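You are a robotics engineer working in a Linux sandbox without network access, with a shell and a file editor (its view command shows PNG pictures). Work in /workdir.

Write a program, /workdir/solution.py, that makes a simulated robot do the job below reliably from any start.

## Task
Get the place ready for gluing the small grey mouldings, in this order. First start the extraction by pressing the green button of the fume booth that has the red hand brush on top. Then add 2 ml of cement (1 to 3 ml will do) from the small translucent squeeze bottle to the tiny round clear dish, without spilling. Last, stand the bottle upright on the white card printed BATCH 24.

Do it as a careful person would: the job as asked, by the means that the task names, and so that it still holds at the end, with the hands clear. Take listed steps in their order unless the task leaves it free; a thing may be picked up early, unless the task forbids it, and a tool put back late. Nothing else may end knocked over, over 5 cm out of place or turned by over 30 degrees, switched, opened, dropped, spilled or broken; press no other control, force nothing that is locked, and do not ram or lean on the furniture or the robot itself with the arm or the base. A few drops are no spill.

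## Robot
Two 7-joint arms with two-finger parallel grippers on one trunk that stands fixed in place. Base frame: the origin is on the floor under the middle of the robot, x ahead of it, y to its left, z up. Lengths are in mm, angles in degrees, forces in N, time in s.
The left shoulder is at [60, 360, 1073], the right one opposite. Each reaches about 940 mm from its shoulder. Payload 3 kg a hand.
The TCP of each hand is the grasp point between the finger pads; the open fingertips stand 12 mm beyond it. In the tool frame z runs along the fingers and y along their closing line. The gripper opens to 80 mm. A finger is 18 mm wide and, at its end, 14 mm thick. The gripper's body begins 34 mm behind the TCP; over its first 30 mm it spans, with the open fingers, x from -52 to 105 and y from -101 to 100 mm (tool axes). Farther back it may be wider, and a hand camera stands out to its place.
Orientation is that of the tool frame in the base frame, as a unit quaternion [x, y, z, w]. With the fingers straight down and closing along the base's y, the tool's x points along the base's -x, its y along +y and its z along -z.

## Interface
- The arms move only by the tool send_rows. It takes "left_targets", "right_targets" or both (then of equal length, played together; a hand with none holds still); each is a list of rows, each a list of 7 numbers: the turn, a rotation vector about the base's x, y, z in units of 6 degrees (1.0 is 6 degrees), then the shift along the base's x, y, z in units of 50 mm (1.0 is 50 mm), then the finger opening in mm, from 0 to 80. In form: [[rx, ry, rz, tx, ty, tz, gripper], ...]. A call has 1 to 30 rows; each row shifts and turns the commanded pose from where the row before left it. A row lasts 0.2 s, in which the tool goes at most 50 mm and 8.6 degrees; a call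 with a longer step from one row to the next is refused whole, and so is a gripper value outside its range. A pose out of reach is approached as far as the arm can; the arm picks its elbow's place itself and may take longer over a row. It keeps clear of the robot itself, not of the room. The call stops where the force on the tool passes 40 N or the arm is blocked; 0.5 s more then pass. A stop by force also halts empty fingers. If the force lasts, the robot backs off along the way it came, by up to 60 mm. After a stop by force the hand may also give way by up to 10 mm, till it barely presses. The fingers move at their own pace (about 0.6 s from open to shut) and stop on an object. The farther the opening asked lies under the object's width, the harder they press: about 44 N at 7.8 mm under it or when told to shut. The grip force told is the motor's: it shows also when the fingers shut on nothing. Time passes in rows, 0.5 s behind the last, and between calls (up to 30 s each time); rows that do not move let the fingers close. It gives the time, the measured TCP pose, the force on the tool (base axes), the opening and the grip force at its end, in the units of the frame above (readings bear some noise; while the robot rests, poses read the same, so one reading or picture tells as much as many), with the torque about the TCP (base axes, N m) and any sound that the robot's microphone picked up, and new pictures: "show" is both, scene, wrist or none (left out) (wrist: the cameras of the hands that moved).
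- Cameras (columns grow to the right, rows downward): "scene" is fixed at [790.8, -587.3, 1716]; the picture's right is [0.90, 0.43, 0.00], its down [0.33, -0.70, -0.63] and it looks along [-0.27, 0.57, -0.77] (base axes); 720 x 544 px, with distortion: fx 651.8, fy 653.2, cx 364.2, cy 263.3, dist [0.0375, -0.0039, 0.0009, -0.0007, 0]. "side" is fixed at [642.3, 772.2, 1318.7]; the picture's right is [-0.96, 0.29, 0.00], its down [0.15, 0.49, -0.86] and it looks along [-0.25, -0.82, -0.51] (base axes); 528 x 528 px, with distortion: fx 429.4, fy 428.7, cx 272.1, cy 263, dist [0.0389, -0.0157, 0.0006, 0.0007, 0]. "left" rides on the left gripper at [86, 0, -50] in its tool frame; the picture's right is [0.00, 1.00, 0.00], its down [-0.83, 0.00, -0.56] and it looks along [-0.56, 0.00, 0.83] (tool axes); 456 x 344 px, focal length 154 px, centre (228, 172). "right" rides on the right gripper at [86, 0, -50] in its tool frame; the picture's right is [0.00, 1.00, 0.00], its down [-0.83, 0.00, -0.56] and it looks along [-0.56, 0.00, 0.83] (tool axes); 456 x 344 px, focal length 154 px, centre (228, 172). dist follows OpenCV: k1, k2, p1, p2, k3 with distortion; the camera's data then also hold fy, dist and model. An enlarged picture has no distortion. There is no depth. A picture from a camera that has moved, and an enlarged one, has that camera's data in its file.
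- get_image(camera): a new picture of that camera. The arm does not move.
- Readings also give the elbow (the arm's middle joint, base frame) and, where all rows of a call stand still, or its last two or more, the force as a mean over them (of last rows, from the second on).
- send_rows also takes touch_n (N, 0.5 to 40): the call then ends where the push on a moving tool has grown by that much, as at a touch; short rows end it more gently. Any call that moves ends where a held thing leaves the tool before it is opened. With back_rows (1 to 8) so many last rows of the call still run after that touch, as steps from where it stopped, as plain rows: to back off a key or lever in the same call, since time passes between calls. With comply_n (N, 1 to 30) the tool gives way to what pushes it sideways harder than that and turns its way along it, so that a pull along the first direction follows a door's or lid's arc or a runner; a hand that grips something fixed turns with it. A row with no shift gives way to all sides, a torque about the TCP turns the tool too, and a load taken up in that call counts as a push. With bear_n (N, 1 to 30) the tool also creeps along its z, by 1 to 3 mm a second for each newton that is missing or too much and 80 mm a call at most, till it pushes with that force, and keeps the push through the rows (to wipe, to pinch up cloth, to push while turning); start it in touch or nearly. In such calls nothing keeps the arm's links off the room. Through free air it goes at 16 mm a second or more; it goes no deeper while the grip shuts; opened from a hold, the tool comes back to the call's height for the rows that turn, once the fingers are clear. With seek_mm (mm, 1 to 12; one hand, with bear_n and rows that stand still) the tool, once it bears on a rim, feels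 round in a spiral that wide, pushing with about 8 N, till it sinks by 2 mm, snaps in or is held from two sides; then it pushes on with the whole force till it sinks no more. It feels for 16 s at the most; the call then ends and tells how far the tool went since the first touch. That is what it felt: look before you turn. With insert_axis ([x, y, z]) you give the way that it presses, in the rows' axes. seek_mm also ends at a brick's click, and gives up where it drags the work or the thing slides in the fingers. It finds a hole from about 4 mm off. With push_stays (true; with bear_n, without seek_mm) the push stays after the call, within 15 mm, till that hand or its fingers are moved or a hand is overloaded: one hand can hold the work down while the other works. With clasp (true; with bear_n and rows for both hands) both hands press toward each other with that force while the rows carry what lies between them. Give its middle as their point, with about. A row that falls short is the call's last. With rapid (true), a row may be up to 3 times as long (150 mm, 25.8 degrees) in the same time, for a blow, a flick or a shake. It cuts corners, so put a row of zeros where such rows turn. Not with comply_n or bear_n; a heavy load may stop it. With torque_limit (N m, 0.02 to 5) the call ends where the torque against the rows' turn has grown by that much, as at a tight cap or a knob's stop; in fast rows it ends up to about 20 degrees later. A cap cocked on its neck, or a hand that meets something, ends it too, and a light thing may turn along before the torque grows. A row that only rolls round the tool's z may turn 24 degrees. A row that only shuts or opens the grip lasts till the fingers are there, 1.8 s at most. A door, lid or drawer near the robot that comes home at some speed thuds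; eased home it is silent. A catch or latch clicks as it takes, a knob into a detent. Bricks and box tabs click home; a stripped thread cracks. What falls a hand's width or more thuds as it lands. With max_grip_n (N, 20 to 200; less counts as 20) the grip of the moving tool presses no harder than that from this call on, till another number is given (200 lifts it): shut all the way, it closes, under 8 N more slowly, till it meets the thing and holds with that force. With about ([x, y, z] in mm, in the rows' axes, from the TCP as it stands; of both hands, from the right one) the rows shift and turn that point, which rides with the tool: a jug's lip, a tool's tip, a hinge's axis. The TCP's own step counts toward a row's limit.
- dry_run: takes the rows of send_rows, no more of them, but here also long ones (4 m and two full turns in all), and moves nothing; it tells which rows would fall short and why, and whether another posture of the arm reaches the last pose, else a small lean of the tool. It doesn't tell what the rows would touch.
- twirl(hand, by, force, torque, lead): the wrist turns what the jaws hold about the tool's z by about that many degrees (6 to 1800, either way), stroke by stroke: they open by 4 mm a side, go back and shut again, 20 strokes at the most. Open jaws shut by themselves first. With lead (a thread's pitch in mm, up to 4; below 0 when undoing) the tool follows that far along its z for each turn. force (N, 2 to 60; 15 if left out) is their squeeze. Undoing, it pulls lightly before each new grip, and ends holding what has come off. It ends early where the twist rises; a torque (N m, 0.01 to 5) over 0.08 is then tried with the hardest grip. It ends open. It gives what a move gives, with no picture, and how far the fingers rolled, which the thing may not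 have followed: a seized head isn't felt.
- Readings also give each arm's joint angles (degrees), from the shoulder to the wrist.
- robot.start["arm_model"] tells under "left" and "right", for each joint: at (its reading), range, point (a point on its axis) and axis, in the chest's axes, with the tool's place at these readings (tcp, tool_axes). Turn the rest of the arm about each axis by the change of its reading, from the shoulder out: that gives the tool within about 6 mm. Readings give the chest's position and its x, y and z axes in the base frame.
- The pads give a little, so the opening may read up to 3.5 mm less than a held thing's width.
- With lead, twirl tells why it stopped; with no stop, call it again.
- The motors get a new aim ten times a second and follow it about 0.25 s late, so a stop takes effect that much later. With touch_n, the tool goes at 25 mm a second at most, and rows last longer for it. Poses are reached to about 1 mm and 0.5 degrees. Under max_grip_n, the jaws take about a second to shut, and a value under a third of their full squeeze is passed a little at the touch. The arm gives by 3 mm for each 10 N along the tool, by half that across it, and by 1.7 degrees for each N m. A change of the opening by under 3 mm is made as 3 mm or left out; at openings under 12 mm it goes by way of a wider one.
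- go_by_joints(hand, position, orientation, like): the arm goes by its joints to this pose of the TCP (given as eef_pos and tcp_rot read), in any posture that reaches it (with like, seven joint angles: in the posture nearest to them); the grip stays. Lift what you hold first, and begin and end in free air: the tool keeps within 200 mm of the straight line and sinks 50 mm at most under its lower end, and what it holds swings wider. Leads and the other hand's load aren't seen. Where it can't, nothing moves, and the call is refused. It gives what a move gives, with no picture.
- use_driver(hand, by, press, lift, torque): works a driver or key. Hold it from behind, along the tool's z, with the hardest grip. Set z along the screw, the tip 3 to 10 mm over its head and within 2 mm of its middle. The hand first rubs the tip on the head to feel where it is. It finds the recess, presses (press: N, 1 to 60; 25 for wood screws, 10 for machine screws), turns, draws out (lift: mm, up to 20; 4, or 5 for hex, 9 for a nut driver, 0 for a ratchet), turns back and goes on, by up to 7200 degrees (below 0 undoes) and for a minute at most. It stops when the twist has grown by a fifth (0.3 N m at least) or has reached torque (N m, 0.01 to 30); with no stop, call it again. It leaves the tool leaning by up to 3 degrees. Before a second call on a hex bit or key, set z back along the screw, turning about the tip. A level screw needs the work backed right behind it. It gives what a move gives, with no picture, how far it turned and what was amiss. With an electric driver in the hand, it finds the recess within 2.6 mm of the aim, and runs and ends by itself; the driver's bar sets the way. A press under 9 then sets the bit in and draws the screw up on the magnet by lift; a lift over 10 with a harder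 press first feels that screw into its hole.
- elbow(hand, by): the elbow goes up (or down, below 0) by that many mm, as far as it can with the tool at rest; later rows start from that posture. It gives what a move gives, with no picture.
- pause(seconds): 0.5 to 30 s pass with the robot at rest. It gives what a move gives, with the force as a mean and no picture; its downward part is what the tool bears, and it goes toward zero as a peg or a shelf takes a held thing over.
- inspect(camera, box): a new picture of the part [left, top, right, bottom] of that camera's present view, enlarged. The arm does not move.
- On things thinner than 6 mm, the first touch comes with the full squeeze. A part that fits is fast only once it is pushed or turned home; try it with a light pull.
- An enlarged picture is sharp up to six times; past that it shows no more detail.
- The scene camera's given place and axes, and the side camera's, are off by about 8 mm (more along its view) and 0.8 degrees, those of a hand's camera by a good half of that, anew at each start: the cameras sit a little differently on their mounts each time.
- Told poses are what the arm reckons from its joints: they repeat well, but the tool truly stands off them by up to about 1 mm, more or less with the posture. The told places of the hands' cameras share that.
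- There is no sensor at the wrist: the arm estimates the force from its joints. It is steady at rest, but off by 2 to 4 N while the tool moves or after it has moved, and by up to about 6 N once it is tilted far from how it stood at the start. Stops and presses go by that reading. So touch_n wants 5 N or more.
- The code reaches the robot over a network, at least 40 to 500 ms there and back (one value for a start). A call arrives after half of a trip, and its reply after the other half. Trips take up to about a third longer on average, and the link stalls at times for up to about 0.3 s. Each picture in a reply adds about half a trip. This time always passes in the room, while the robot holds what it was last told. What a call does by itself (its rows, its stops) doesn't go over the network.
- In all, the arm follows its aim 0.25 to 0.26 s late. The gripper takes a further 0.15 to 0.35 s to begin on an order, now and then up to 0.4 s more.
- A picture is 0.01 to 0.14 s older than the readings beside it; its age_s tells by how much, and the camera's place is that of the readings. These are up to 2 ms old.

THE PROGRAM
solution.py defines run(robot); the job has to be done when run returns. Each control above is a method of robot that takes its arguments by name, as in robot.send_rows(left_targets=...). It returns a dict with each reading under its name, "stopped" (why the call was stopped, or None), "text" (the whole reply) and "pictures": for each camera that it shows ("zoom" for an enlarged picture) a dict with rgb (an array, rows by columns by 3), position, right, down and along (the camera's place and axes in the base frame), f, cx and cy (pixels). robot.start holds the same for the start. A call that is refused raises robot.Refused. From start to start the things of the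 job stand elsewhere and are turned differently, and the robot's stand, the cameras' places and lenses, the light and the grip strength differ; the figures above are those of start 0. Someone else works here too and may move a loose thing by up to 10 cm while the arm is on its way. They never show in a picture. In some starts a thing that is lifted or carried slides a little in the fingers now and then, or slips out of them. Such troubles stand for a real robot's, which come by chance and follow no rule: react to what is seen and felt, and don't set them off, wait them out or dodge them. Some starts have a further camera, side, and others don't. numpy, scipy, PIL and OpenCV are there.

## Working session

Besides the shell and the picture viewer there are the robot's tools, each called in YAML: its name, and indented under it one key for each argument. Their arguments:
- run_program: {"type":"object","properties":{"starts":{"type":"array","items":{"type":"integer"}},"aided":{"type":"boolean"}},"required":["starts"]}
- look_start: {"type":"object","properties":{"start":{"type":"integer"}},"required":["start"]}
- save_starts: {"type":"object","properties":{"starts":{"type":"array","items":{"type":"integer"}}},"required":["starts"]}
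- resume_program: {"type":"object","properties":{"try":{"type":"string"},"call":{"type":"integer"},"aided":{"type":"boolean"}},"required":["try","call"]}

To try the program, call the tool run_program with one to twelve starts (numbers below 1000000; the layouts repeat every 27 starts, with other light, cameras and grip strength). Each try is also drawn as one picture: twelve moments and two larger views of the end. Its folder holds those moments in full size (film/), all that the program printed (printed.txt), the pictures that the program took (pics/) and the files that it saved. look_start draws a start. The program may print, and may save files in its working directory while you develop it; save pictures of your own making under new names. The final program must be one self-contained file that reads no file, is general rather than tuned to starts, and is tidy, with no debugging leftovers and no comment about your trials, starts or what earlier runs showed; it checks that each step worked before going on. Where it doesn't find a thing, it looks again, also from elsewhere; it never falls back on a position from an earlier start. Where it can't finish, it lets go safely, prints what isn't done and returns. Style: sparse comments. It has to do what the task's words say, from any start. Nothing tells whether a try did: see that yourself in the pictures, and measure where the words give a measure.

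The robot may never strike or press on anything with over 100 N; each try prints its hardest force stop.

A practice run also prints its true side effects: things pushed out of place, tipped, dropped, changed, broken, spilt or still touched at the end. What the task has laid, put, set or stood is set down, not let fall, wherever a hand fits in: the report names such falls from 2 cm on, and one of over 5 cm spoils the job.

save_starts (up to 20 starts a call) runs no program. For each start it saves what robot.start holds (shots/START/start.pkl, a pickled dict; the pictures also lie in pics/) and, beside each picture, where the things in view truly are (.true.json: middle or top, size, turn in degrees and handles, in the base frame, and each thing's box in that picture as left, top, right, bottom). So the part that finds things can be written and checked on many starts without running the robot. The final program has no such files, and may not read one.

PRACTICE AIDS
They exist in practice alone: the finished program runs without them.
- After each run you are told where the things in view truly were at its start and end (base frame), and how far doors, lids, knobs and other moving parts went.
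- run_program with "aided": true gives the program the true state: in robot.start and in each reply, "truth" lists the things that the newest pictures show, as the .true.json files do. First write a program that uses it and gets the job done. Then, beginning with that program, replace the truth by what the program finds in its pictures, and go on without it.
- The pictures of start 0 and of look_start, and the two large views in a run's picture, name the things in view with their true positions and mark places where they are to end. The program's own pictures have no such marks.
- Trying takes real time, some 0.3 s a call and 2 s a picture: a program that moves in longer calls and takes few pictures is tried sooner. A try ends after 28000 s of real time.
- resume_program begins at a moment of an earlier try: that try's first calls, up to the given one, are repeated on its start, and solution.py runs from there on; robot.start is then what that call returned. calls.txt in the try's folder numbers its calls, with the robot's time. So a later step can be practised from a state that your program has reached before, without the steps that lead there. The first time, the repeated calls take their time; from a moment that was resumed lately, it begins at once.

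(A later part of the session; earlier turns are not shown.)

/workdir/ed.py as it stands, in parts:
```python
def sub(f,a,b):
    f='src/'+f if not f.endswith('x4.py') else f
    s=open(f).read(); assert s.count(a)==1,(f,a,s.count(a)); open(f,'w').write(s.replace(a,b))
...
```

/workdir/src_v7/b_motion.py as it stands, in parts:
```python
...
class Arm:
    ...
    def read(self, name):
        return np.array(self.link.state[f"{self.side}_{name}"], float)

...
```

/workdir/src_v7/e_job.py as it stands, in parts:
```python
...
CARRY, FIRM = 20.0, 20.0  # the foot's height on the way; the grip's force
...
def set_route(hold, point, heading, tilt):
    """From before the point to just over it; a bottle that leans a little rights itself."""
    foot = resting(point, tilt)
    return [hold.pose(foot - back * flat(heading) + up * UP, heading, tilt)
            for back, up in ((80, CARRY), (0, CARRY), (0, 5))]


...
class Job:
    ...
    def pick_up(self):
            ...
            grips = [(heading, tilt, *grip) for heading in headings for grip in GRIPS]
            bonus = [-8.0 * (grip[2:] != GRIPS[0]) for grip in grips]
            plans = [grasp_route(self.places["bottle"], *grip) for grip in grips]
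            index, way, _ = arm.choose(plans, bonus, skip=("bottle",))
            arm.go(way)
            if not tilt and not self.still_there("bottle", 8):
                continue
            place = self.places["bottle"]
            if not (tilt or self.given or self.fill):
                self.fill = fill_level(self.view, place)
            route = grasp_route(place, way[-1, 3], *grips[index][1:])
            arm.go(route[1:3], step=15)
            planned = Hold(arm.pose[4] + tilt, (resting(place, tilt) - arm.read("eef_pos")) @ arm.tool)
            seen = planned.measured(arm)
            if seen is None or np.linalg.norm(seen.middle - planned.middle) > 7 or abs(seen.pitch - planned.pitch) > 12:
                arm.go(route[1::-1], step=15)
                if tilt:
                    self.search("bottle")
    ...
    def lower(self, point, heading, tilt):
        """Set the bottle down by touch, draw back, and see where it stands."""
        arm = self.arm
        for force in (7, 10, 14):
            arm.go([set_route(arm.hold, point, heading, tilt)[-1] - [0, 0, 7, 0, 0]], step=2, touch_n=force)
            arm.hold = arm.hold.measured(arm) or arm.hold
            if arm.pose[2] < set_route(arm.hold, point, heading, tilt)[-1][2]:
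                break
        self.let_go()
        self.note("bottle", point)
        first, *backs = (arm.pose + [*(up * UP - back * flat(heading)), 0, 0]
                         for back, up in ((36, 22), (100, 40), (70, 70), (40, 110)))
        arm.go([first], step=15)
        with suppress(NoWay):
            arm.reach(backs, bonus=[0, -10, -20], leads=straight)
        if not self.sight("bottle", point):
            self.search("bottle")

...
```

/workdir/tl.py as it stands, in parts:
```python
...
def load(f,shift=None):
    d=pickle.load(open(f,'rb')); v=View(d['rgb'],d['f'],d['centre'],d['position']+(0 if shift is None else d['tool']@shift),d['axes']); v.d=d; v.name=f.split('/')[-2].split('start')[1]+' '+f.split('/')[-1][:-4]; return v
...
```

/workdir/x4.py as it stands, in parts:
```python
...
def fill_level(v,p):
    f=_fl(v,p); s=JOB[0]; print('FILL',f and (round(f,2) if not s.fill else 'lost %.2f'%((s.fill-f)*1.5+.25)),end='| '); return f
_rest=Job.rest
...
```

run_program:
  starts: [405,407,409,410,411,412,413,414,415,416,417,418]

```text
start 405: the program ran to its end; ended at 218 s after 121 calls; force stops 0; side effects: none; picture: runs/071_start405/film.png
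truly, at the start (base frame, mm): green start button of the left fume booth middle [844.0, -213.0, 898.0], slid to -0.0 (shut 0.0, open 4.0); squeeze bottle of plastic cement middle [516.0, 381.0, 791.0], turned 38.0 degrees; clear cement dish middle [544.0, 109.0, 753.0], turned -112.0 degrees; batch card middle [329.0, 236.0, 751.0], turned -166.0 degrees; cone peg middle [606.0, 220.0, 752.0], turned -70.0 degrees; plain-headed moulding middle [650.0, 277.0, 754.0], turned -65.0 degrees; cone peg middle [586.0, 204.0, 752.0], turned 150.0 degrees; cone peg middle [620.0, 221.0, 752.0], turned 10.0 degrees; cone peg middle [602.0, 201.0, 752.0], turned 160.0 degrees; small moulding middle [661.0, 351.0, 752.0], turned -90.0 degrees; cone peg middle [632.0, 208.0, 752.0], turned -120.0 degrees; cone peg middle [594.0, 187.0, 752.0], turned -30.0 degrees; small moulding middle [674.0, 333.0, 752.0], turned -40.0 degrees; cone peg middle [615.0, 195.0, 752.0], turned -10.0 degrees; cone peg middle [586.0, 173.0, 752.0], turned 70.0 degrees; cone peg middle [607.0, 181.0, 752.0], turned 25.0 degrees
truly, at the end (base frame, mm): green start button of the left fume booth middle [844.0, -213.0, 898.0], slid to -0.0 (shut 0.0, open 4.0); squeeze bottle of plastic cement middle [329.0, 235.0, 794.0], turned 103.0 degrees; clear cement dish middle [544.0, 109.0, 753.0], turned -112.0 degrees; batch card middle [329.0, 236.0, 751.0], turned -166.0 degrees
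truly, parts that move: green start button of the left fume booth slides from 0 (shut) to 4 (open) mm: -0 at the start, -0 to 3.5 on the way, -0 at the end; red stop button of the left fume booth slides from 0 (shut) to 4 (open) mm: -0 at the start, -0 to -0 on the way, -0 at the end; fan speed knob of the left fume booth turns from 0 (shut) to 120 (open) degrees: 0 at the start, 0 to 0 on the way, 0 at the end
survey| 48 b 0.39 [516.4 381. ] | 53 c 0.70 [328.6 236.1] | 60 d 0.77 [543.7 109.5] | 67 b 0.54 [516.  381.4] | 72 b 0.40 [516.8 381.9] | FILL 25.1| .17.7 h18.5 p66 [-52.3   0.7  22.7]|ASIDE| touch 1.3| .90 b 0.41 [517.2 381.2] | 93 b 0.39 [517.2 381.5] | .17.6 ........123 d 0.76 [543.8 109.3] | 
DOSE h210 l8 L 4.4| (11.3) .>21.6 L None| (10.9) .>20.8 L 5.6| (11.4) .>21.1 L 6.4| (11.1) .>21.0 L 7.7| given 2.41/2.39| ......193 c 0.59 [329.1 235.9] | ..touch 0.4| .208 b 0.31 [328.3 235.9] | 214 b 0.33 [328.4 235.9] | FILL lost 3.62| Done: the extraction is on, about 2.4 ml were added, and the bottle stands on the card.

start 407: the program ran to its end; ended at 161 s after 100 calls; force stops 0; side effects: none; picture: runs/071_start407/film.png
truly, at the start (base frame, mm): green start button of the left fume booth middle [844.0, -213.0, 898.0], slid to -0.0 (shut 0.0, open 4.0); squeeze bottle of plastic cement middle [562.0, 254.0, 791.0], turned 67.0 degrees; clear cement dish middle [473.0, 316.0, 753.0], turned -9.0 degrees; batch card middle [364.0, 299.0, 751.0], turned 97.0 degrees; red stop button of the left fume booth middle [844.0, -219.0, 985.0], slid to -0.0 (shut 0.0, open 4.0); fan speed knob of the left fume booth middle [841.0, -219.0, 820.0], turned to 0.0 degrees (shut 0.0, open 120.0); black-headed moulding middle [654.0,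 -55.0, 754.0], turned 80.0 degrees; black-headed moulding middle [677.0, -48.0, 754.0], turned -80.0 degrees; black-headed moulding middle [688.0, -37.0, 754.0], turned -60.0 degrees; black-headed moulding middle [642.0, -37.0, 754.0], turned -130.0 degrees; black-headed moulding middle [706.0, -32.0, 754.0], turned 30.0 degrees; cone peg middle [586.0, 204.0, 752.0], turned 150.0 degrees; black-headed moulding middle [628.0, -21.0, 754.0], turned 170.0 degrees; cone peg middle [606.0, 220.0, 752.0], turned -70.0 degrees; black-headed moulding middle [724.0, -17.0, 754.0], turned -30.0 degrees; black-headed moulding middle [613.0, -12.0, 754.0], turned 110.0 degrees
truly, at the end (base frame, mm): green start button of the left fume booth middle [844.0, -213.0, 898.0], slid to -0.0 (shut 0.0, open 4.0); squeeze bottle of plastic cement middle [364.0, 300.0, 794.0], turned 50.0 degrees; clear cement dish middle [473.0, 316.0, 753.0], turned -9.0 degrees; batch card middle [364.0, 299.0, 751.0], turned 97.0 degrees
truly, parts that move: green start button of the left fume booth slides from 0 (shut) to 4 (open) mm: -0 at the start, -0 to 3.5 on the way, -0 at the end; red stop button of the left fume booth slides from 0 (shut) to 4 (open) mm: -0 at the start, -0 to -0 on the way, -0 at the end; fan speed knob of the left fume booth turns from 0 (shut) to 120 (open) degrees: 0 at the start, 0 to 0 on the way, 0 at the end
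survey| 41 b 0.36 [563.3 254.1] | 44 c 0.65 [364.3 299.4] | 49 d 0.69 [473.4 316.6] | 54 b 0.47 [562.4 254.6] | 59 b 0.33 [561.2 253.2] | FILL 23.85| .18.1 ......80 d 0.69 [472.1 316.2] | 
DOSE h-105 l0 L 4.4| (15.0) 17.6 (11.4) j-0.1 >18.3 L None| (11.5) .>18.3 L 6.1| (10.9) .>18.8 L 6.2| (11.4) .>18.2 L 7.3| given 2.12/1.70| ...139 c 0.52 [363.3 300. ] | ..touch 0.5| .151 b 0.34 [362.6 300.1] | 156 b 0.33 [362.7 300.5] | FILL lost 1.67| Done: the extraction is on, about 2.1 ml were added, and the bottle stands on the card.

start 409: the program ran to its end; ended at 164 s after 105 calls; force stops 0; side effects: none; picture: runs/071_start409/film.png
truly, at the start (base frame, mm): green start button of the left fume booth middle [844.0, -163.0, 898.0], slid to -0.0 (shut 0.0, open 4.0); squeeze bottle of plastic cement middle [523.0, 483.0, 791.0], turned 66.0 degrees; clear cement dish middle [522.0, 130.0, 753.0], turned 31.0 degrees; batch card middle [468.0, 240.0, 751.0], turned -62.0 degrees; red stop button of the left fume booth middle [844.0, -169.0, 985.0], slid to -0.0 (shut 0.0, open 4.0); big blue parts bin middle [639.0, -257.0, 790.0], turned -95.0 degrees; plain-headed moulding middle [650.0, 327.0, 754.0], turned -65.0 degrees; sheet of paper with paint spots middle [908.0, 455.0, 1060.0], its own corners [[854.0, 506.0, 1060.0], [862.0, 396.0, 1060.0], [962.0, 403.0, 1060.0], [954.0, 513.0, 1060.0]], 100% lying open; fan speed knob of the left fume booth middle [841.0, -169.0, 820.0], turned to 0.0 degrees (shut 0.0, open 120.0); black-headed moulding middle [654.0, -5.0, 754.0], turned 80.0 degrees; black-headed moulding middle [677.0, 2.0, 754.0], turned -80.0 degrees; crumpled tape scrap middle [757.0, 235.0, 753.0], turned -125.0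 degrees; black-headed moulding middle [642.0, 13.0, 754.0], turned -130.0 degrees; blue dispensing needle middle [748.0, 218.0, 753.0], turned -148.0 degrees; black-headed moulding middle [688.0, 13.0, 754.0], turned -60.0 degrees; black-headed moulding middle [628.0, 29.0, 754.0], turned 170.0 degrees
truly, at the end (base frame, mm): green start button of the left fume booth middle [844.0, -163.0, 898.0], slid to -0.0 (shut 0.0, open 4.0); squeeze bottle of plastic cement middle [469.0, 241.0, 794.0], turned -165.0 degrees; clear cement dish middle [522.0, 130.0, 753.0], turned 31.0 degrees; batch card middle [468.0, 240.0, 751.0], turned -62.0 degrees
truly, parts that move: green start button of the left fume booth slides from 0 (shut) to 4 (open) mm: -0 at the start, -0 to 3.8 on the way, -0 at the end; red stop button of the left fume booth slides from 0 (shut) to 4 (open) mm: -0 at the start, -0 to -0 on the way, -0 at the end; fan speed knob of the left fume booth turns from 0 (shut) to 120 (open) degrees: 0 at the start, 0 to 0 on the way, 0 at the end; thumb key of the lighter slides from 0 (shut) to 5 (open) mm: -0 at the start, -0 to -0 on the way, -0 at the end
survey| 40 b 0.34 [524.5 482.7] | 44 c 0.66 [468.6 240. ] | 49 d 0.73 [522.5 130.2] | 55 b 0.51 [523.5 483. ] | 59 b 0.37 [523.4 482.1] | FILL 24.45| .20.2 ........j-0.5 84 d 0.71 [522.4 130.5] | 
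DOSE h240 l4 L 4.6| (9.1) 20.9 (11.1) .>21.1 L None| (11.3) .>20.6 L 6.0| (10.2) 20.4 (12.9) .>20.3 L 7.2| given 1.90/1.60| .h4.3 p69 [-36.1   0.2  13.8]|..143 c 0.55 [467.7 239.9] | ..touch -0.3| .155 b 0.35 [468.2 241.3] | 160 b 0.34 [468.6 241.9] | FILL lost 2.35| Done: the extraction is on, about 1.9 ml were added, and the bottle stands on the card.

start 410: the program ran to its end; ended at 187 s after 120 calls; force stops 0; side effects: none; picture: runs/071_start410/film.png
truly, at the start (base frame, mm): green start button of the left fume booth middle [844.0, -213.0, 898.0], slid to -0.0 (shut 0.0, open 4.0); squeeze bottle of plastic cement middle [568.0, 270.0, 791.0], turned -58.0 degrees; clear cement dish middle [638.0, 97.0, 753.0], turned -171.0 degrees; batch card middle [450.0, 183.0, 751.0], turned 156.0 degrees; red stop button of the left fume booth middle [844.0, -219.0, 985.0], slid to -0.0 (shut 0.0, open 4.0); cone peg middle [606.0, 220.0, 752.0], turned -70.0 degrees; plain-headed moulding middle [650.0, 277.0, 754.0], turned -65.0 degrees; cone peg middle [620.0, 221.0, 752.0], turned 10.0 degrees; cone peg middle [586.0, 204.0, 752.0], turned 150.0 degrees; cone peg middle [602.0, 201.0, 752.0], turned 160.0 degrees; cone peg middle [632.0, 208.0, 752.0], turned -120.0 degrees; cone peg middle [615.0, 195.0, 752.0], turned -10.0 degrees; cone peg middle [630.0, 192.0, 752.0], turned 110.0 degrees; cone peg middle [594.0, 187.0, 752.0], turned -30.0 degrees; cone peg middle [607.0, 181.0, 752.0], turned 25.0 degrees; cone peg middle [586.0, 173.0, 752.0], turned 70.0 degrees
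truly, at the end (base frame, mm): green start button of the left fume booth middle [844.0, -213.0, 898.0], slid to -0.0 (shut 0.0, open 4.0); squeeze bottle of plastic cement middle [450.0, 183.0, 794.0], turned -163.0 degrees; clear cement dish middle [638.0, 97.0, 753.0], turned -171.0 degrees; batch card middle [450.0, 183.0, 751.0], turned 156.0 degrees
truly, parts that move: green start button of the left fume booth slides from 0 (shut) to 4 (open) mm: -0 at the start, -0 to 3.6 on the way, -0 at the end; red stop button of the left fume booth slides from 0 (shut) to 4 (open) mm: -0 at the start, -0 to -0 on the way, -0 at the end; fan speed knob of the left fume booth turns from 0 (shut) to 120 (open) degrees: 0 at the start, 0 to 0 on the way, 0 at the end
survey| 39 b 0.42 [568.8 270.4] | 42 c 0.72 [450.2 183.8] | 48 d 0.81 [638.6  98.3] | 53 b 0.41 [568.4 271.2] | 59 b 0.28 [567.6 270.9] | FILL 24.6| .20.5 ........86 d 0.85 [638.5  97.5] | 
DOSE h-345 l0 L 4.8| (13.4) .>20.1 L None| (13.9) .>19.7 L None| (14.1) .>19.9 L 6.3| (13.6) .>19.7 L 6.7| (13.9) .>20.1 L 7.2| (13.4) .>19.9 L 7.6| given 2.04/2.23| .......167 c 0.57 [449.3 183.6] | ..touch 0.0| .179 b 0.36 [450.  183.6] | 184 b 0.36 [450.1 183.7] | FILL lost 2.65| Done: the extraction is on, about 2.0 ml were added, and the bottle stands on the card.

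start 411: the program ran to its end; ended at 203 s after 122 calls; force stops 0; side effects: none; picture: runs/071_start411/film.png
truly, at the start (base frame, mm): green start button of the left fume booth middle [894.0, -363.0, 898.0], slid to -0.0 (shut 0.0, open 4.0); squeeze bottle of plastic cement middle [597.0, 59.0, 791.0], turned 99.0 degrees; clear cement dish middle [785.0, 255.0, 753.0], turned 41.0 degrees; batch card middle [363.0, 234.0, 751.0], turned 28.0 degrees; sheet of paper with paint spots middle [958.0, 255.0, 1060.0], its own corners [[904.0, 306.0, 1060.0], [912.0, 196.0, 1060.0], [1012.0, 203.0, 1060.0], [1004.0, 313.0, 1060.0]], 100% lying open; plain-headed moulding middle [700.0, 127.0, 754.0], turned -65.0 degrees; cone peg middle [656.0, 70.0, 752.0], turned -70.0 degrees; cone peg middle [636.0, 54.0, 752.0], turned 150.0 degrees; cone peg middle [670.0, 71.0, 752.0], turned 10.0 degrees; cone peg middle [652.0, 51.0, 752.0], turned 160.0 degrees; cone peg middle [682.0, 58.0, 752.0], turned -120.0 degrees; cone peg middle [644.0, 37.0, 752.0], turned -30.0 degrees; cone peg middle [665.0, 45.0, 752.0], turned -10.0 degrees; cone peg middle [636.0, 23.0, 752.0], turned 70.0 degrees; cone peg middle [657.0, 31.0, 752.0], turned 25.0 degrees; cone peg middle [680.0, 42.0, 752.0], turned 110.0 degrees
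truly, at the end (base frame, mm): green start button of the left fume booth middle [894.0, -363.0, 898.0], slid to -0.0 (shut 0.0, open 4.0); squeeze bottle of plastic cement middle [361.0, 233.0, 794.0], turned 144.0 degrees; clear cement dish middle [785.0, 255.0, 753.0], turned 41.0 degrees; batch card middle [363.0, 234.0, 751.0], turned 28.0 degrees
truly, parts that move: green start button of the left fume booth slides from 0 (shut) to 4 (open) mm: -0 at the start, -0 to 4 on the way, -0 at the end; red stop button of the left fume booth slides from 0 (shut) to 4 (open) mm: -0 at the start, -0 to -0 on the way, -0 at the end; fan speed knob of the left fume booth turns from 0 (shut) to 120 (open) degrees: 0 at the start, 0 to 0 on the way, 0 at the end
survey| 41 b 0.50 [598.4  57.6] | 45 c 0.78 [364.1 233.2] | 53 d 0.70 [784.3 254.4] d7| 59 b 0.55 [596.3  59.4] | 63 b 0.36 [596.8  58.1] | FILL 23.95| .18.2 .......85 d 0.61 [784.8 254. ] | 
DOSE h90 l8 L 4.4| (9.6) 17.5 (12.6) .>17.8 L None| (12.2) .>17.5 L None| (12.4) .>17.9 L 5.7| (11.9) .>17.6 L 6.0| (11.9) .>17.3 L 6.5| (11.6) .>17.5 L 7.1| given 1.97/1.98| ........181 c 0.74 [362.2 233.2] | ..touch 0.8| .194 b 0.39 [362.2 231.6] | 199 b 0.37 [361.8 231.9] | FILL lost 1.75| Done: the extraction is on, about 2.0 ml were added, and the bottle stands on the card.

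start 412: the program ran to its end; ended at 208 s after 126 calls; force stops 0; side effects: none; picture: runs/071_start412/film.png
truly, at the start (base frame, mm): green start button of the left fume booth middle [411.0, -783.0, 898.0], slid to -0.0 (shut 0.0, open 4.0); squeeze bottle of plastic cement middle [536.0, -177.0, 791.0], turned -142.0 degrees; clear cement dish middle [388.0, -242.0, 753.0], turned 122.0 degrees; batch card middle [482.0, 11.0, 751.0], turned 17.0 degrees; black-headed moulding middle [385.0, -462.0, 754.0], turned 155.0 degrees; black-headed moulding middle [405.0, -451.0, 754.0], turned 105.0 degrees; black-headed moulding middle [390.0, -478.0, 754.0], turned 65.0 degrees; black-headed moulding middle [425.0, -449.0, 754.0], turned 65.0 degrees; black-headed moulding middle [394.0, -495.0, 754.0], turned 125.0 degrees; black-headed moulding middle [445.0, -455.0, 754.0], turned 15.0 degrees; black-headed moulding middle [393.0, -516.0, 754.0], turned -175.0 degrees; black-headed moulding middle [389.0, -537.0, 754.0], turned 35.0 degrees; black-headed moulding middle [465.0, -470.0, 754.0], turned 115.0 degrees; black-headed moulding middle [410.0, -548.0, 754.0], turned -125.0 degrees; black-headed moulding middle [477.0, -491.0, 754.0], turned -5.0 degrees; black-headed moulding middle [425.0, -548.0, 754.0], turned -105.0 degrees
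truly, at the end (base frame, mm): green start button of the left fume booth middle [411.0, -783.0, 898.0], slid to -0.0 (shut 0.0, open 4.0); squeeze bottle of plastic cement middle [482.0, 14.0, 794.0], turned 131.0 degrees; clear cement dish middle [388.0, -242.0, 753.0], turned 122.0 degrees; batch card middle [482.0, 11.0, 751.0], turned 16.0 degrees; red stop button of the left fume booth middle [407.0, -787.0, 985.0], slid to -0.0 (shut 0.0, open 4.0)
truly, parts that move: green start button of the left fume booth slides from 0 (shut) to 4 (open) mm: -0 at the start, -0 to 4 on the way, -0 at the end; red stop button of the left fume booth slides from 0 (shut) to 4 (open) mm: -0 at the start, -0 to -0 on the way, -0 at the end; fan speed knob of the left fume booth turns from 0 (shut) to 120 (open) degrees: 0 at the start, 0 to 0 on the way, 0 at the end
survey| 47 b 0.53 [ 534.4 -176.6] | 51 c 0.75 [481.1  10.8] | 57 d 0.66 [ 386.3 -242.2] | 62 b 0.53 [ 534.1 -177.4] | 67 b 0.30 [ 536.3 -177.5] | FILL 24.1| .19.9 h18.6 p66 [-52.1  -0.3  21.6]|ASIDE| touch 2.3| j-0.4 82 b 0.34 [ 536.7 -177. ] | 84 b 0.32 [ 536.9 -176.8] | .19.1 ......105 d 0.67 [ 387.4 -241.5] | 
DOSE h-60 l0 L 4.8| (8.4) 19.3 (10.1) 19.4 (13.3) .>20.4 L None| (12.7) .>19.2 L None| (13.0) .>19.9 L 6.2| (12.7) j+2.6 >18.9 L 6.4| (12.3) .>19.8 L 7.2| given 1.75/2.05| .....185 c 0.62 [480.2  11.9] | ..touch 0.6| .198 b 0.35 [480.3  13.9] | 203 b 0.36 [480.7  13.5] | FILL lost 1.22| Done: the extraction is on, about 1.8 ml were added, and the bottle stands on the card.

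start 413: the program ran to its end; ended at 213 s after 109 calls; force stops 0; side effects: none; picture: runs/071_start413/film.png
truly, at the start (base frame, mm): green start button of the left fume booth middle [894.0, -263.0, 898.0], slid to -0.0 (shut 0.0, open 4.0); squeeze bottle of plastic cement middle [609.0, 203.0, 791.0], turned 43.0 degrees; clear cement dish middle [810.0, 221.0, 753.0], turned 3.0 degrees; batch card middle [415.0, 310.0, 751.0], turned 154.0 degrees; cone peg middle [636.0, 154.0, 752.0], turned 150.0 degrees; cone peg middle [656.0, 170.0, 752.0], turned -70.0 degrees; plain-headed moulding middle [700.0, 227.0, 754.0], turned -65.0 degrees; cone peg middle [652.0, 151.0, 752.0], turned 160.0 degrees; cone peg middle [670.0, 171.0, 752.0], turned 10.0 degrees; cone peg middle [682.0, 158.0, 752.0], turned -120.0 degrees; cone peg middle [665.0, 145.0, 752.0], turned -10.0 degrees; cone peg middle [657.0, 131.0, 752.0], turned 25.0 degrees; cone peg middle [659.0, 113.0, 752.0], turned -140.0 degrees; beige tray of sorted mouldings middle [717.0, -691.0, 759.0], turned -96.0 degrees; sheet of paper with paint spots middle [958.0, 355.0, 1060.0], its own corners [[904.0, 406.0, 1060.0], [912.0, 296.0, 1060.0], [1012.0, 303.0, 1060.0], [1004.0, 413.0, 1060.0]], 100% lying open
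truly, at the end (base frame, mm): green start button of the left fume booth middle [894.0, -263.0, 898.0], slid to -0.0 (shut 0.0, open 4.0); squeeze bottle of plastic cement middle [415.0, 309.0, 794.0], turned -2.0 degrees; clear cement dish middle [810.0, 221.0, 753.0], turned 3.0 degrees; batch card middle [415.0, 310.0, 751.0], turned 154.0 degrees
truly, parts that move: green start button of the left fume booth slides from 0 (shut) to 4 (open) mm: -0 at the start, -0 to 3.7 on the way, -0 at the end; red stop button of the left fume booth slides from 0 (shut) to 4 (open) mm: -0 at the start, -0 to -0 on the way, -0 at the end; fan speed knob of the left fume booth turns from 0 (shut) to 120 (open) degrees: 0 at the start, 0 to 0 on the way, 0 at the end; thumb key of the lighter slides from 0 (shut) to 5 (open) mm: -0 at the start, -0 to -0 on the way, -0 at the end
survey| 53 b 0.47 [608.2 202.9] | 58 c 0.68 [415.3 309.8] | 67 d 0.71 [809.8 220.5] | 74 b 0.43 [608.9 201.7] | 78 b 0.27 [608.8 203.1] | FILL 24.4| .19.4 ......104 d 0.62 [810. 221.] | 
DOSE h-90 l0 L 4.5| (12.1) .>19.5 L None| (12.0) .>19.8 L None| (12.3) .>20.0 L 6.1| (12.7) .>20.1 L 7.2| given 1.97/1.82| ........185 c 0.63 [415.4 309.2] | ..touch 0.1| .202 b 0.33 [414.4 308.5] | 208 b 0.31 [414.4 308.5] | FILL lost 2.27| Done: the extraction is on, about 2.0 ml were added, and the bottle stands on the card.

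start 414: the program ran to its end; ended at 187 s after 117 calls; force stops 0; side effects: none; picture: runs/071_start414/film.png
truly, at the start (base frame, mm): green start button of the left fume booth middle [794.0, -163.0, 898.0], slid to -0.0 (shut 0.0, open 4.0); squeeze bottle of plastic cement middle [461.0, 362.0, 791.0], turned 138.0 degrees; clear cement dish middle [420.0, 270.0, 753.0], turned -88.0 degrees; batch card middle [310.0, 366.0, 751.0], turned 4.0 degrees; cone peg middle [536.0, 254.0, 752.0], turned 150.0 degrees; cone peg middle [556.0, 270.0, 752.0], turned -70.0 degrees; cone peg middle [552.0, 251.0, 752.0], turned 160.0 degrees; cone peg middle [570.0, 272.0, 752.0], turned 10.0 degrees; plain-headed moulding middle [600.0, 327.0, 754.0], turned -65.0 degrees; cone peg middle [544.0, 238.0, 752.0], turned -30.0 degrees; cone peg middle [582.0, 258.0, 752.0], turned -120.0 degrees; cone peg middle [565.0, 245.0, 752.0], turned -10.0 degrees; cone peg middle [536.0, 223.0, 752.0], turned 70.0 degrees; cone peg middle [557.0, 231.0, 752.0], turned 25.0 degrees; cone peg middle [580.0, 242.0, 752.0], turned 110.0 degrees; cone peg middle [559.0, 213.0, 752.0], turned -140.0 degrees
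truly, at the end (base frame, mm): green start button of the left fume booth middle [794.0, -163.0, 898.0], slid to -0.0 (shut 0.0, open 4.0); squeeze bottle of plastic cement middle [312.0, 366.0, 794.0], turned -12.0 degrees; clear cement dish middle [420.0, 270.0, 753.0], turned -88.0 degrees; batch card middle [310.0, 366.0, 751.0], turned 4.0 degrees
truly, parts that move: green start button of the left fume booth slides from 0 (shut) to 4 (open) mm: -0 at the start, -0 to 3.5 on the way, -0 at the end; red stop button of the left fume booth slides from 0 (shut) to 4 (open) mm: -0 at the start, -0 to -0 on the way, -0 at the end; fan speed knob of the left fume booth turns from 0 (shut) to 120 (open) degrees: 0 at the start, 0 to 0 on the way, 0 at the end
survey| 39 b 0.32 [461.9 362.9] | 43 c 0.65 [311.4 367.5] | 48 d 0.60 [421.1 271. ] | 53 b 0.43 [462.1 363.2] | 57 b 0.25 [460.8 363.5] | FILL 24.5| .19.4 j+0.0 ......82 d 0.62 [420.4 269.1] | 
DOSE h-270 l4 L 4.3| (13.9) .>19.0 L 4.2| (13.1) .>19.0 L None| (13.3) .>18.8 L 5.6| (13.5) .>19.0 L 6.2| (13.1) .>19.1 L 6.6| (12.7) .>19.2 L 6.2| (13.0) .>18.4 L 7.5| given 2.34/2.39| ....166 c 0.58 [310.6 365.8] | ..touch -0.5| .177 b 0.34 [312.8 365.3] | 182 b 0.36 [312.9 365.3] | FILL lost 3.32| Done: the extraction is on, about 2.3 ml were added, and the bottle stands on the card.

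start 415: the program ran to its end; ended at 264 s after 132 calls; force stops 0; side effects: none; picture: runs/071_start415/film.png
truly, at the start (base frame, mm): green start button of the left fume booth middle [894.0, -163.0, 898.0], slid to -0.0 (shut 0.0, open 4.0); squeeze bottle of plastic cement middle [622.0, 393.0, 791.0], turned 19.0 degrees; clear cement dish middle [784.0, 321.0, 753.0], turned 58.0 degrees; batch card middle [528.0, 222.0, 751.0], turned -87.0 degrees; cone peg middle [636.0, 254.0, 752.0], turned 150.0 degrees; cone peg middle [656.0, 270.0, 752.0], turned -70.0 degrees; cone peg middle [652.0, 251.0, 752.0], turned 160.0 degrees; cone peg middle [644.0, 238.0, 752.0], turned -30.0 degrees; cone peg middle [636.0, 223.0, 752.0], turned 70.0 degrees; cone peg middle [670.0, 272.0, 752.0], turned 10.0 degrees; cone peg middle [665.0, 245.0, 752.0], turned -10.0 degrees; cone peg middle [657.0, 231.0, 752.0], turned 25.0 degrees; cone peg middle [682.0, 258.0, 752.0], turned -120.0 degrees; plain-headed moulding middle [700.0, 327.0, 754.0], turned -65.0 degrees; cone peg middle [659.0, 213.0, 752.0], turned -140.0 degrees; cone peg middle [680.0, 242.0, 752.0], turned 110.0 degrees
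truly, at the end (base frame, mm): green start button of the left fume booth middle [894.0, -163.0, 898.0], slid to -0.0 (shut 0.0, open 4.0); squeeze bottle of plastic cement middle [529.0, 218.0, 794.0], turned 148.0 degrees; clear cement dish middle [784.0, 321.0, 753.0], turned 58.0 degrees; batch card middle [528.0, 222.0, 751.0], turned -87.0 degrees
truly, parts that move: green start button of the left fume booth slides from 0 (shut) to 4 (open) mm: -0 at the start, -0 to 3.8 on the way, -0 at the end; red stop button of the left fume booth slides from 0 (shut) to 4 (open) mm: -0 at the start, -0 to -0 on the way, -0 at the end; fan speed knob of the left fume booth turns from 0 (shut) to 120 (open) degrees: 0 at the start, 0 to 0 on the way, 0 at the end; thumb key of the lighter slides from 0 (shut) to 5 (open) mm: -0 at the start, -0 to -0 on the way, -0 at the end
survey| 50 b 0.47 [622.3 393.3] | 56 c 0.68 [528.3 222.5] | 63 d 0.66 [784.8 320.4] | 69 b 0.41 [623.1 392.4] | 73 b 0.39 [622.7 392.9] | FILL 23.55| .18.8 ......j+0.6 99 d 0.68 [784.1 320.9] | 
DOSE h60 l0 L 4.4| (8.8) 19.6 (10.4) 19.2 (10.5) .>19.3 L None| (10.9) j+2.3 >19.2 L 6.0| (10.1) 19.9 (12.5) j+1.5 19.6 given 1.17/1.03| j+0.5 ..163 d 0.61 [784.3 320.6] | 
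DOSE h60 l0 L 6.4| (12.9) .>19.9 L 7.3| given 1.83/1.45| .j+2.8 .h3.3 p76 [-36.6  -0.3   8.5]|ASIDE| notouch -1.2| .EXC the arm fell short of its aim from [583.7 314.1 788.1 180.   70.9] [  1.3  73.5   3.9  50.3   1.4 126.9   5. ] to [619.7 314.1 810.1 180.   70.9] at [583.1 314.2 788.7 180.   71.2] [  1.4  73.7   3.7  50.    1.4 127.3   5.4] [ 3.1 -2.2  1.8] 79.8| 223 b 0.20 [584.8 314.2] | .19.4 ..237 c 0.54 [528.1 217.3] | ..notouch 0.0| .254 b 0.29 [528.5 218.1] | 259 b 0.28 [528.5 218. ] | FILL lost 0.70| Done: the extraction is on, about 1.8 ml were added, and the bottle stands on the card.

start 416: the program ran to its end; ended at 174 s after 96 calls; force stops 0; side effects: none; picture: runs/071_start416/film.png
truly, at the start (base frame, mm): green start button of the left fume booth middle [794.0, -163.0, 898.0], slid to -0.0 (shut 0.0, open 4.0); squeeze bottle of plastic cement middle [548.0, 447.0, 791.0], turned 179.0 degrees; clear cement dish middle [561.0, 377.0, 753.0], turned -178.0 degrees; batch card middle [331.0, 387.0, 751.0], turned 129.0 degrees; cone peg middle [556.0, 270.0, 752.0], turned -70.0 degrees; plain-headed moulding middle [600.0, 327.0, 754.0], turned -65.0 degrees; cone peg middle [536.0, 254.0, 752.0], turned 150.0 degrees; cone peg middle [570.0, 272.0, 752.0], turned 10.0 degrees; cone peg middle [552.0, 251.0, 752.0], turned 160.0 degrees; cone peg middle [544.0, 238.0, 752.0], turned -30.0 degrees; cone peg middle [582.0, 258.0, 752.0], turned -120.0 degrees; cone peg middle [565.0, 245.0, 752.0], turned -10.0 degrees; red stop button of the left fume booth middle [794.0, -169.0, 985.0], slid to -0.0 (shut 0.0, open 4.0); cone peg middle [536.0, 223.0, 752.0], turned 70.0 degrees; cone peg middle [557.0,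 231.0, 752.0], turned 25.0 degrees; cone peg middle [580.0, 242.0, 752.0], turned 110.0 degrees
truly, at the end (base frame, mm): green start button of the left fume booth middle [794.0, -163.0, 898.0], slid to -0.0 (shut 0.0, open 4.0); squeeze bottle of plastic cement middle [332.0, 388.0, 794.0], turned -127.0 degrees; clear cement dish middle [561.0, 377.0, 753.0], turned -178.0 degrees; batch card middle [331.0, 387.0, 751.0], turned 129.0 degrees
truly, parts that move: green start button of the left fume booth slides from 0 (shut) to 4 (open) mm: -0 at the start, -0 to 3.6 on the way, -0 at the end; red stop button of the left fume booth slides from 0 (shut) to 4 (open) mm: -0 at the start, -0 to -0 on the way, -0 at the end; fan speed knob of the left fume booth turns from 0 (shut) to 120 (open) degrees: 0 at the start, 0 to 0 on the way, 0 at the end
survey| 47 b 0.54 [547.8 446.1] | 51 c 0.73 [331.3 387. ] | 57 d 0.79 [561.6 376.6] | 61 b 0.53 [548.2 446.5] | 67 b 0.38 [548.9 446.1] | FILL 23.85| .21.1 ......90 d 0.80 [561.5 376.5] | 
DOSE h45 l0 L 4.4| (13.4) .>20.0 L 5.8| (10.7) 20.1 (10.8) j+0.2 >20.4 L 6.1| (10.9) .>19.7 L 7.1| given 1.97/1.50| ....149 c 0.58 [331.6 387. ] | ..touch 0.3| .164 b 0.36 [332.5 387.2] | 170 b 0.34 [332.5 387.8] | FILL lost 0.70| Done: the extraction is on, about 2.0 ml were added, and the bottle stands on the card.

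start 417: the program ran to its end; ended at 197 s after 115 calls; force stops 0; side effects: none; picture: runs/071_start417/film.png
truly, at the start (base frame, mm): green start button of the left fume booth middle [894.0, -213.0, 898.0], slid to -0.0 (shut 0.0, open 4.0); squeeze bottle of plastic cement middle [593.0, 116.0, 791.0], turned 45.0 degrees; clear cement dish middle [677.0, 122.0, 753.0], turned -152.0 degrees; batch card middle [468.0, 440.0, 751.0], turned 100.0 degrees; red stop button of the left fume booth middle [894.0, -219.0, 985.0], slid to -0.0 (shut 0.0, open 4.0); big blue parts bin middle [689.0, -307.0, 790.0], turned -95.0 degrees; black-headed moulding middle [704.0, -55.0, 754.0], turned 80.0 degrees; fan speed knob of the left fume booth middle [891.0, -219.0, 820.0], turned to 0.0 degrees (shut 0.0, open 120.0); black-headed moulding middle [692.0, -37.0, 754.0], turned -130.0 degrees; black-headed moulding middle [727.0, -48.0, 754.0], turned -80.0 degrees; black-headed moulding middle [678.0, -21.0, 754.0], turned 170.0 degrees; black-headed moulding middle [738.0, -37.0, 754.0], turned -60.0 degrees; black-headed moulding middle [663.0, -12.0, 754.0], turned 110.0 degrees; black-headed moulding middle [756.0, -32.0, 754.0], turned 30.0 degrees; black-headed moulding middle [649.0, -4.0, 754.0], turned -160.0 degrees; cone peg middle [636.0, 204.0, 752.0], turned 150.0 degrees
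truly, at the end (base frame, mm): green start button of the left fume booth middle [894.0, -213.0, 898.0], slid to -0.0 (shut 0.0, open 4.0); squeeze bottle of plastic cement middle [469.0, 442.0, 794.0], turned -87.0 degrees; clear cement dish middle [677.0, 122.0, 753.0], turned -152.0 degrees; batch card middle [468.0, 440.0, 751.0], turned 100.0 degrees
truly, parts that move: green start button of the left fume booth slides from 0 (shut) to 4 (open) mm: -0 at the start, -0 to 3.7 on the way, -0 at the end; red stop button of the left fume booth slides from 0 (shut) to 4 (open) mm: -0 at the start, -0 to -0 on the way, -0 at the end; fan speed knob of the left fume booth turns from 0 (shut) to 120 (open) degrees: 0 at the start, 0 to 0 on the way, 0 at the end
survey| 48 b 0.54 [594.2 116.3] | 54 c 0.73 [469.2 440.9] | 61 d 0.74 [678.5 123.1] | 66 b 0.41 [595.3 117.2] | 71 b 0.31 [592.6 117.4] | FILL 24.65| .19.2 ......92 d 0.72 [677.9 123.8] | 
DOSE h-120 l0 L 4.7| (16.8) 20.4 (13.3) .>19.8 L None| (13.1) .>19.4 L None| (12.8) .>19.0 L 7.0| (12.2) .>19.6 L 7.4| given 1.97/1.58| ......h5.1 p71 [-38.6  -0.1  12.3]|...173 c 0.57 [468.2 440.4] | ..notouch -0.5| .188 b 0.36 [469.7 441.9] | 193 b 0.34 [470. 442.] | FILL lost 1.75| Done: the extraction is on, about 2.0 ml were added, and the bottle stands on the card.

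start 418: the program ran to its end; ended at 208 s after 107 calls; force stops 0; side effects: none; picture: runs/071_start418/film.png
truly, at the start (base frame, mm): green start button of the left fume booth middle [844.0, -263.0, 898.0], slid to -0.0 (shut 0.0, open 4.0); squeeze bottle of plastic cement middle [596.0, 289.0, 791.0], turned -151.0 degrees; clear cement dish middle [507.0, 90.0, 753.0], turned -92.0 degrees; batch card middle [387.0, 335.0, 751.0], turned 67.0 degrees; red stop button of the left fume booth middle [844.0, -269.0, 985.0], slid to -0.0 (shut 0.0, open 4.0); big blue parts bin middle [639.0, -357.0, 790.0], turned -95.0 degrees; cone peg middle [586.0, 154.0, 752.0], turned 150.0 degrees; cone peg middle [606.0, 170.0, 752.0], turned -70.0 degrees; cone peg middle [602.0, 151.0, 752.0], turned 160.0 degrees; cone peg middle [594.0, 137.0, 752.0], turned -30.0 degrees; cone peg middle [586.0, 123.0, 752.0], turned 70.0 degrees; cone peg middle [620.0, 171.0, 752.0], turned 10.0 degrees; cone peg middle [615.0, 145.0, 752.0], turned -10.0 degrees; cone peg middle [607.0, 131.0, 752.0], turned 25.0 degrees; cone peg middle [609.0, 113.0, 752.0], turned -140.0 degrees; cone peg middle [632.0, 158.0, 752.0], turned -120.0 degrees
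truly, at the end (base frame, mm): green start button of the left fume booth middle [844.0, -263.0, 898.0], slid to -0.0 (shut 0.0, open 4.0); squeeze bottle of plastic cement middle [386.0, 334.0, 794.0], turned -16.0 degrees; clear cement dish middle [507.0, 90.0, 753.0], turned -92.0 degrees; batch card middle [387.0, 335.0, 751.0], turned 67.0 degrees
truly, parts that move: green start button of the left fume booth slides from 0 (shut) to 4 (open) mm: -0 at the start, -0 to 3.7 on the way, -0 at the end; red stop button of the left fume booth slides from 0 (shut) to 4 (open) mm: -0 at the start, -0 to -0 on the way, -0 at the end; fan speed knob of the left fume booth turns from 0 (shut) to 120 (open) degrees: 0 at the start, 0 to 0 on the way, 0 at the end
survey| 50 b 0.49 [595.7 287.1] | 54 c 0.77 [387.  333.3] | 60 d 0.68 [506.8  88.9] | 66 b 0.47 [595.7 287.6] | 73 b 0.34 [595.6 289.6] | FILL 24.2| .20.7 ......102 d 0.63 [507.1  89.5] | 
DOSE h180 l0 L 4.4| (14.6) 20.2 (15.3) 20.1 (11.0) .>20.3 L None| (11.4) .>20.2 L None| (11.1) .>20.4 L 6.1| (12.0) .>20.5 L 6.8| given 1.75/2.15| .....182 c 0.70 [386.1 334.7] | ..touch 0.3| .198 b 0.35 [386.3 333.2] | 204 b 0.39 [386.2 333.2] | FILL lost 2.50| Done: the extraction is on, about 1.8 ml were added, and the bottle stands on the card.
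```

```bash
cd /workdir && ls runs/071_start415 | tr '\n' ' ' | cut -c1-900; echo; sed -n 95,112p runs/071_start415/calls.txt | cut -c1-330
```

```text
01_survey.pkl 02_survey.pkl 03_bottle.pkl 04_card.pkl 05_dish.pkl 06_bottle.pkl 07_bottle.pkl 08_hold.pkl 09_hold.pkl 10_hold.pkl 11_hold.pkl 12_hold.pkl 13_hold.pkl 14_hold.pkl 15_hold.pkl 16_dish.pkl 17_level.pkl 18_hold.pkl 19_level.pkl 20_hold.pkl 21_level.pkl 22_hold.pkl 23_hold.pkl 24_hold.pkl 25_hold.pkl 26_dish.pkl 27_level.pkl 28_hold.pkl 29_level.pkl 30_hold.pkl 31_hold.pkl 32_hold.pkl 33_hold.pkl 34_hold.pkl 35_bottle.pkl 36_hold.pkl 37_hold.pkl 38_hold.pkl 39_card.pkl 40_hold.pkl 41_hold.pkl 42_hold.pkl 43_bottle.pkl 44_bottle.pkl calls.txt exc34.dat film film.png pics printed.txt solution.py 

95 192.7 s send_rows
96 193.2 s inspect
97 195.7 s send_rows
98 196.0 s inspect
99 198.4 s send_rows
100 198.8 s inspect
101 202.1 s send_rows
102 202.6 s inspect
103 205.9 s send_rows
104 209.2 s send_rows
105 209.7 s inspect
106 212.9 s send_rows
107 214.3 s send_rows
108 215.7 s send_rows
109 217.8 s send_rows
110 223.1 s send_rows
111 223.5 s inspect
112 226.4 s send_rows
```

```bash
cd /workdir && cat > t_x1.py <<'EOF'
import pickle,sys,numpy as np
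import solution as S
np.set_printoptions(precision=1,suppress=True,linewidth=200)
d=pickle.load(open(sys.argv[1],'rb'))
side=d['side']
for k in ('state','end'):
    s=d[k]; print(k,{a:s[a] for a in s if a.startswith(side) or a in('stopped','time')}); print(s.get('text','')[:600])
print(d['start']['arm_model'][side]['range'])
print(d['route'])
EOF
python t_x1.py runs/071_start415/exc34.dat
```

```text
state {'stopped': None, 'time': 212.9, 'left_eef_pos': [583.7, 314.1, 788.1], 'left_tcp_rot': [0.001, 0.815, -0.001, -0.58], 'left_force': [2.9, -2.7, 1.6], 'left_torque': [-0.09, -0.06, -0.35], 'left_opening': 79.8, 'left_grip_force': 0.0, 'left_joint angles': [1.3, 73.5, 3.9, 50.3, 1.4, 126.9, 5.0], 'left_elbow': [385.8, 347.1, 1084.2], "left joints allow a turn about the tool's z of": [240.0, -130.0], 'left_mean force': [2.93, -2.82, 1.66]}
time: 212.9
left_eef_pos: [583.7, 314.1, 788.1]
left_tcp_rot: [0.001, 0.815, -0.001, -0.58]
left_force: [2.9, -2.7, 1.6]
left_mean force: [2.93, -2.82, 1.66]
left_torque: [-0.09, -0.06, -0.35]
left_opening: 79.8
left_grip_force: 0.0
left_joint angles: [1.3, 73.5, 3.9, 50.3, 1.4, 126.9, 5.0]
left_elbow: [385.8, 347.1, 1084.2]
right_eef_pos: [399.6, -469.3, 1208.8]
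right_tcp_rot: [-0.002, 1.0, 0.003, -0.002]
right_force: [0.2, -0.1, 1.2]
right_mean force: [0.16, -0.12, 1.23]
right_torque: [0.06, 0.07, -0.09]
right_opening: 79.5
right_grip_force: 0.0
right_joint angles: [-9.9, -36.6, -6.0, 132.6,
end {'stopped': None, 'time': 215.7, 'left_eef_pos': [583.1, 314.2, 788.7], 'left_tcp_rot': [-0.002, 0.813, 0.003, -0.582], 'left_force': [3.1, -2.2, 1.8], 'left_torque': [0.11, -0.1, -0.29], 'left_opening': 79.8, 'left_grip_force': 0.0, 'left_joint angles': [1.4, 73.7, 3.7, 50.0, 1.4, 127.3, 5.4], 'left_elbow': [386.1, 346.0, 1083.1], "left joints allow a turn about the tool's z of": [240.0, -130.0], 'left_mean force': [2.93, -2.82, 1.66], 'left hand out of reach, approached as far as the arm can': 'row 2 (row 2: the arm is stretched; short by 8.0 mm and 0.0 degrees)'}
time: 215.7
left_eef_pos: [583.1, 314.2, 788.7]
left_tcp_rot: [-0.002, 0.813, 0.003, -0.582]
left_force: [3.1, -2.2, 1.8]
left_torque: [0.11, -0.1, -0.29]
left_opening: 79.8
left_grip_force: 0.0
left_joint angles: [1.4, 73.7, 3.7, 50.0, 1.4, 127.3, 5.4]
left_elbow: [386.1, 346.0, 1083.1]
right_eef_pos: [399.7, -469.1, 1208.8]
right_tcp_rot: [-0.002, 1.0, 0.003, -0.002]
right_force: [0.2, 0.1, -0.1]
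right_torque: [0.07, 0.16, -0.08]
right_opening: 79.5
right_grip_force: 0.1
right_joint angles: [-9.9, -36.6, -6.0, 132.6, -3.2, 84.1, -14.5]
right_elbow: [-62.1, -348.1, 1376.0]
left joints allow a
[[-164.0, 164.0], [-99.0, 99.0], [-164.0, 164.0], [6.0, 174.0], [-164.0, 164.0], [-33.0, 179.0], [-209.0, 119.0]]
[array([619.7, 314.1, 810.1, 180. ,  70.9])]
```

```bash
cd /workdir && cat > p.py <<'EOF'
from ed import *
f='src/e_job.py'
sub(f,'''    """From before the point to just over it; a bottle that leans a little rights itself."""''',
'''    """From before the point to just over it, and back again; a bottle that leans a little rights itself."""''')
sub(f,'''for back, up in ((80, CARRY), (0, CARRY), (0, 5))]''','''for back, up in ((80, CARRY), (0, CARRY), (0, 5), (40, 27))]''')
sub(f,'''set_route(arm.hold, point, heading, tilt)[-1] - [0, 0, 7, 0, 0]''','''set_route(arm.hold, point, heading, tilt)[2] - [0, 0, 7, 0, 0]''')
sub(f,'''set_route(arm.hold, point, heading, tilt)[-1][2]:''','''set_route(arm.hold, point, heading, tilt)[2][2]:''')
sub(f,'''            if not (tilt or self.given or self.fill):
                self.fill = fill_level(self.view, place)''','''            if not (tilt or self.pumped):
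                self.fill = fill_level(self.view, place) or self.fill''')
EOF
python p.py && python - <<'EOF'
import re
s=open('/workdir/x4.py').read()
s=s.replace("(round(f,2) if not s.fill else","(round(f,2) if not s.pumped or not s.fill else")
open('/workdir/x4.py','w').write(s)
EOF
python build.py dev.py x4.py && grep -n "set_route" src/e_job.py
```

```text
108:def set_route(hold, point, heading, tilt):
427:        plans = [set_route(arm.hold, spot, *option)[1:] for option in STANCES]
436:            arm.go([set_route(arm.hold, point, heading, tilt)[-1] - [0, 0, 7, 0, 0]], step=2, touch_n=force)
438:            if arm.pose[2] < set_route(arm.hold, point, heading, tilt)[-1][2]:
477:        index, way, _ = arm.choose([set_route(arm.hold, home, *option)[1:] for option in STANCES], bonus, carry_leads)
587:            plans = [set_route(arm.hold, self.places["card"] + CARD_TOP * UP, *option) for option in STANCES]
593:                self.carry(set_route(arm.hold, *stance)[1:2])Traceback (most recent call last):
  File "/workdir/p.py", line 3, in <module>
    sub(f,'''    """From before the point to just over it; a bottle that leans a little rights itself."""''',
    ~~~^^^^^^^^^^^^^^^^^^^^^^^^^^^^^^^^^^^^^^^^^^^^^^^^^^^^^^^^^^^^^^^^^^^^^^^^^^^^^^^^^^^^^^^^^^^^^^^^^^^^^^
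    '''    """From before the point to just over it, and back again; a bottle that leans a little rights itself."""''')
    ^^^^^^^^^^^^^^^^^^^^^^^^^^^^^^^^^^^^^^^^^^^^^^^^^^^^^^^^^^^^^^^^^^^^^^^^^^^^^^^^^^^^^^^^^^^^^^^^^^^^^^^^^^^^^^^^^^^
  File "/workdir/ed.py", line 3, in sub
    s=open(f).read(); assert s.count(a)==1,(f,a,s.count(a)); open(f,'w').write(s.replace(a,b))
      ~~~~^^^
FileNotFoundError: [Errno 2] No such file or directory: 'src/src/e_job.py'
```

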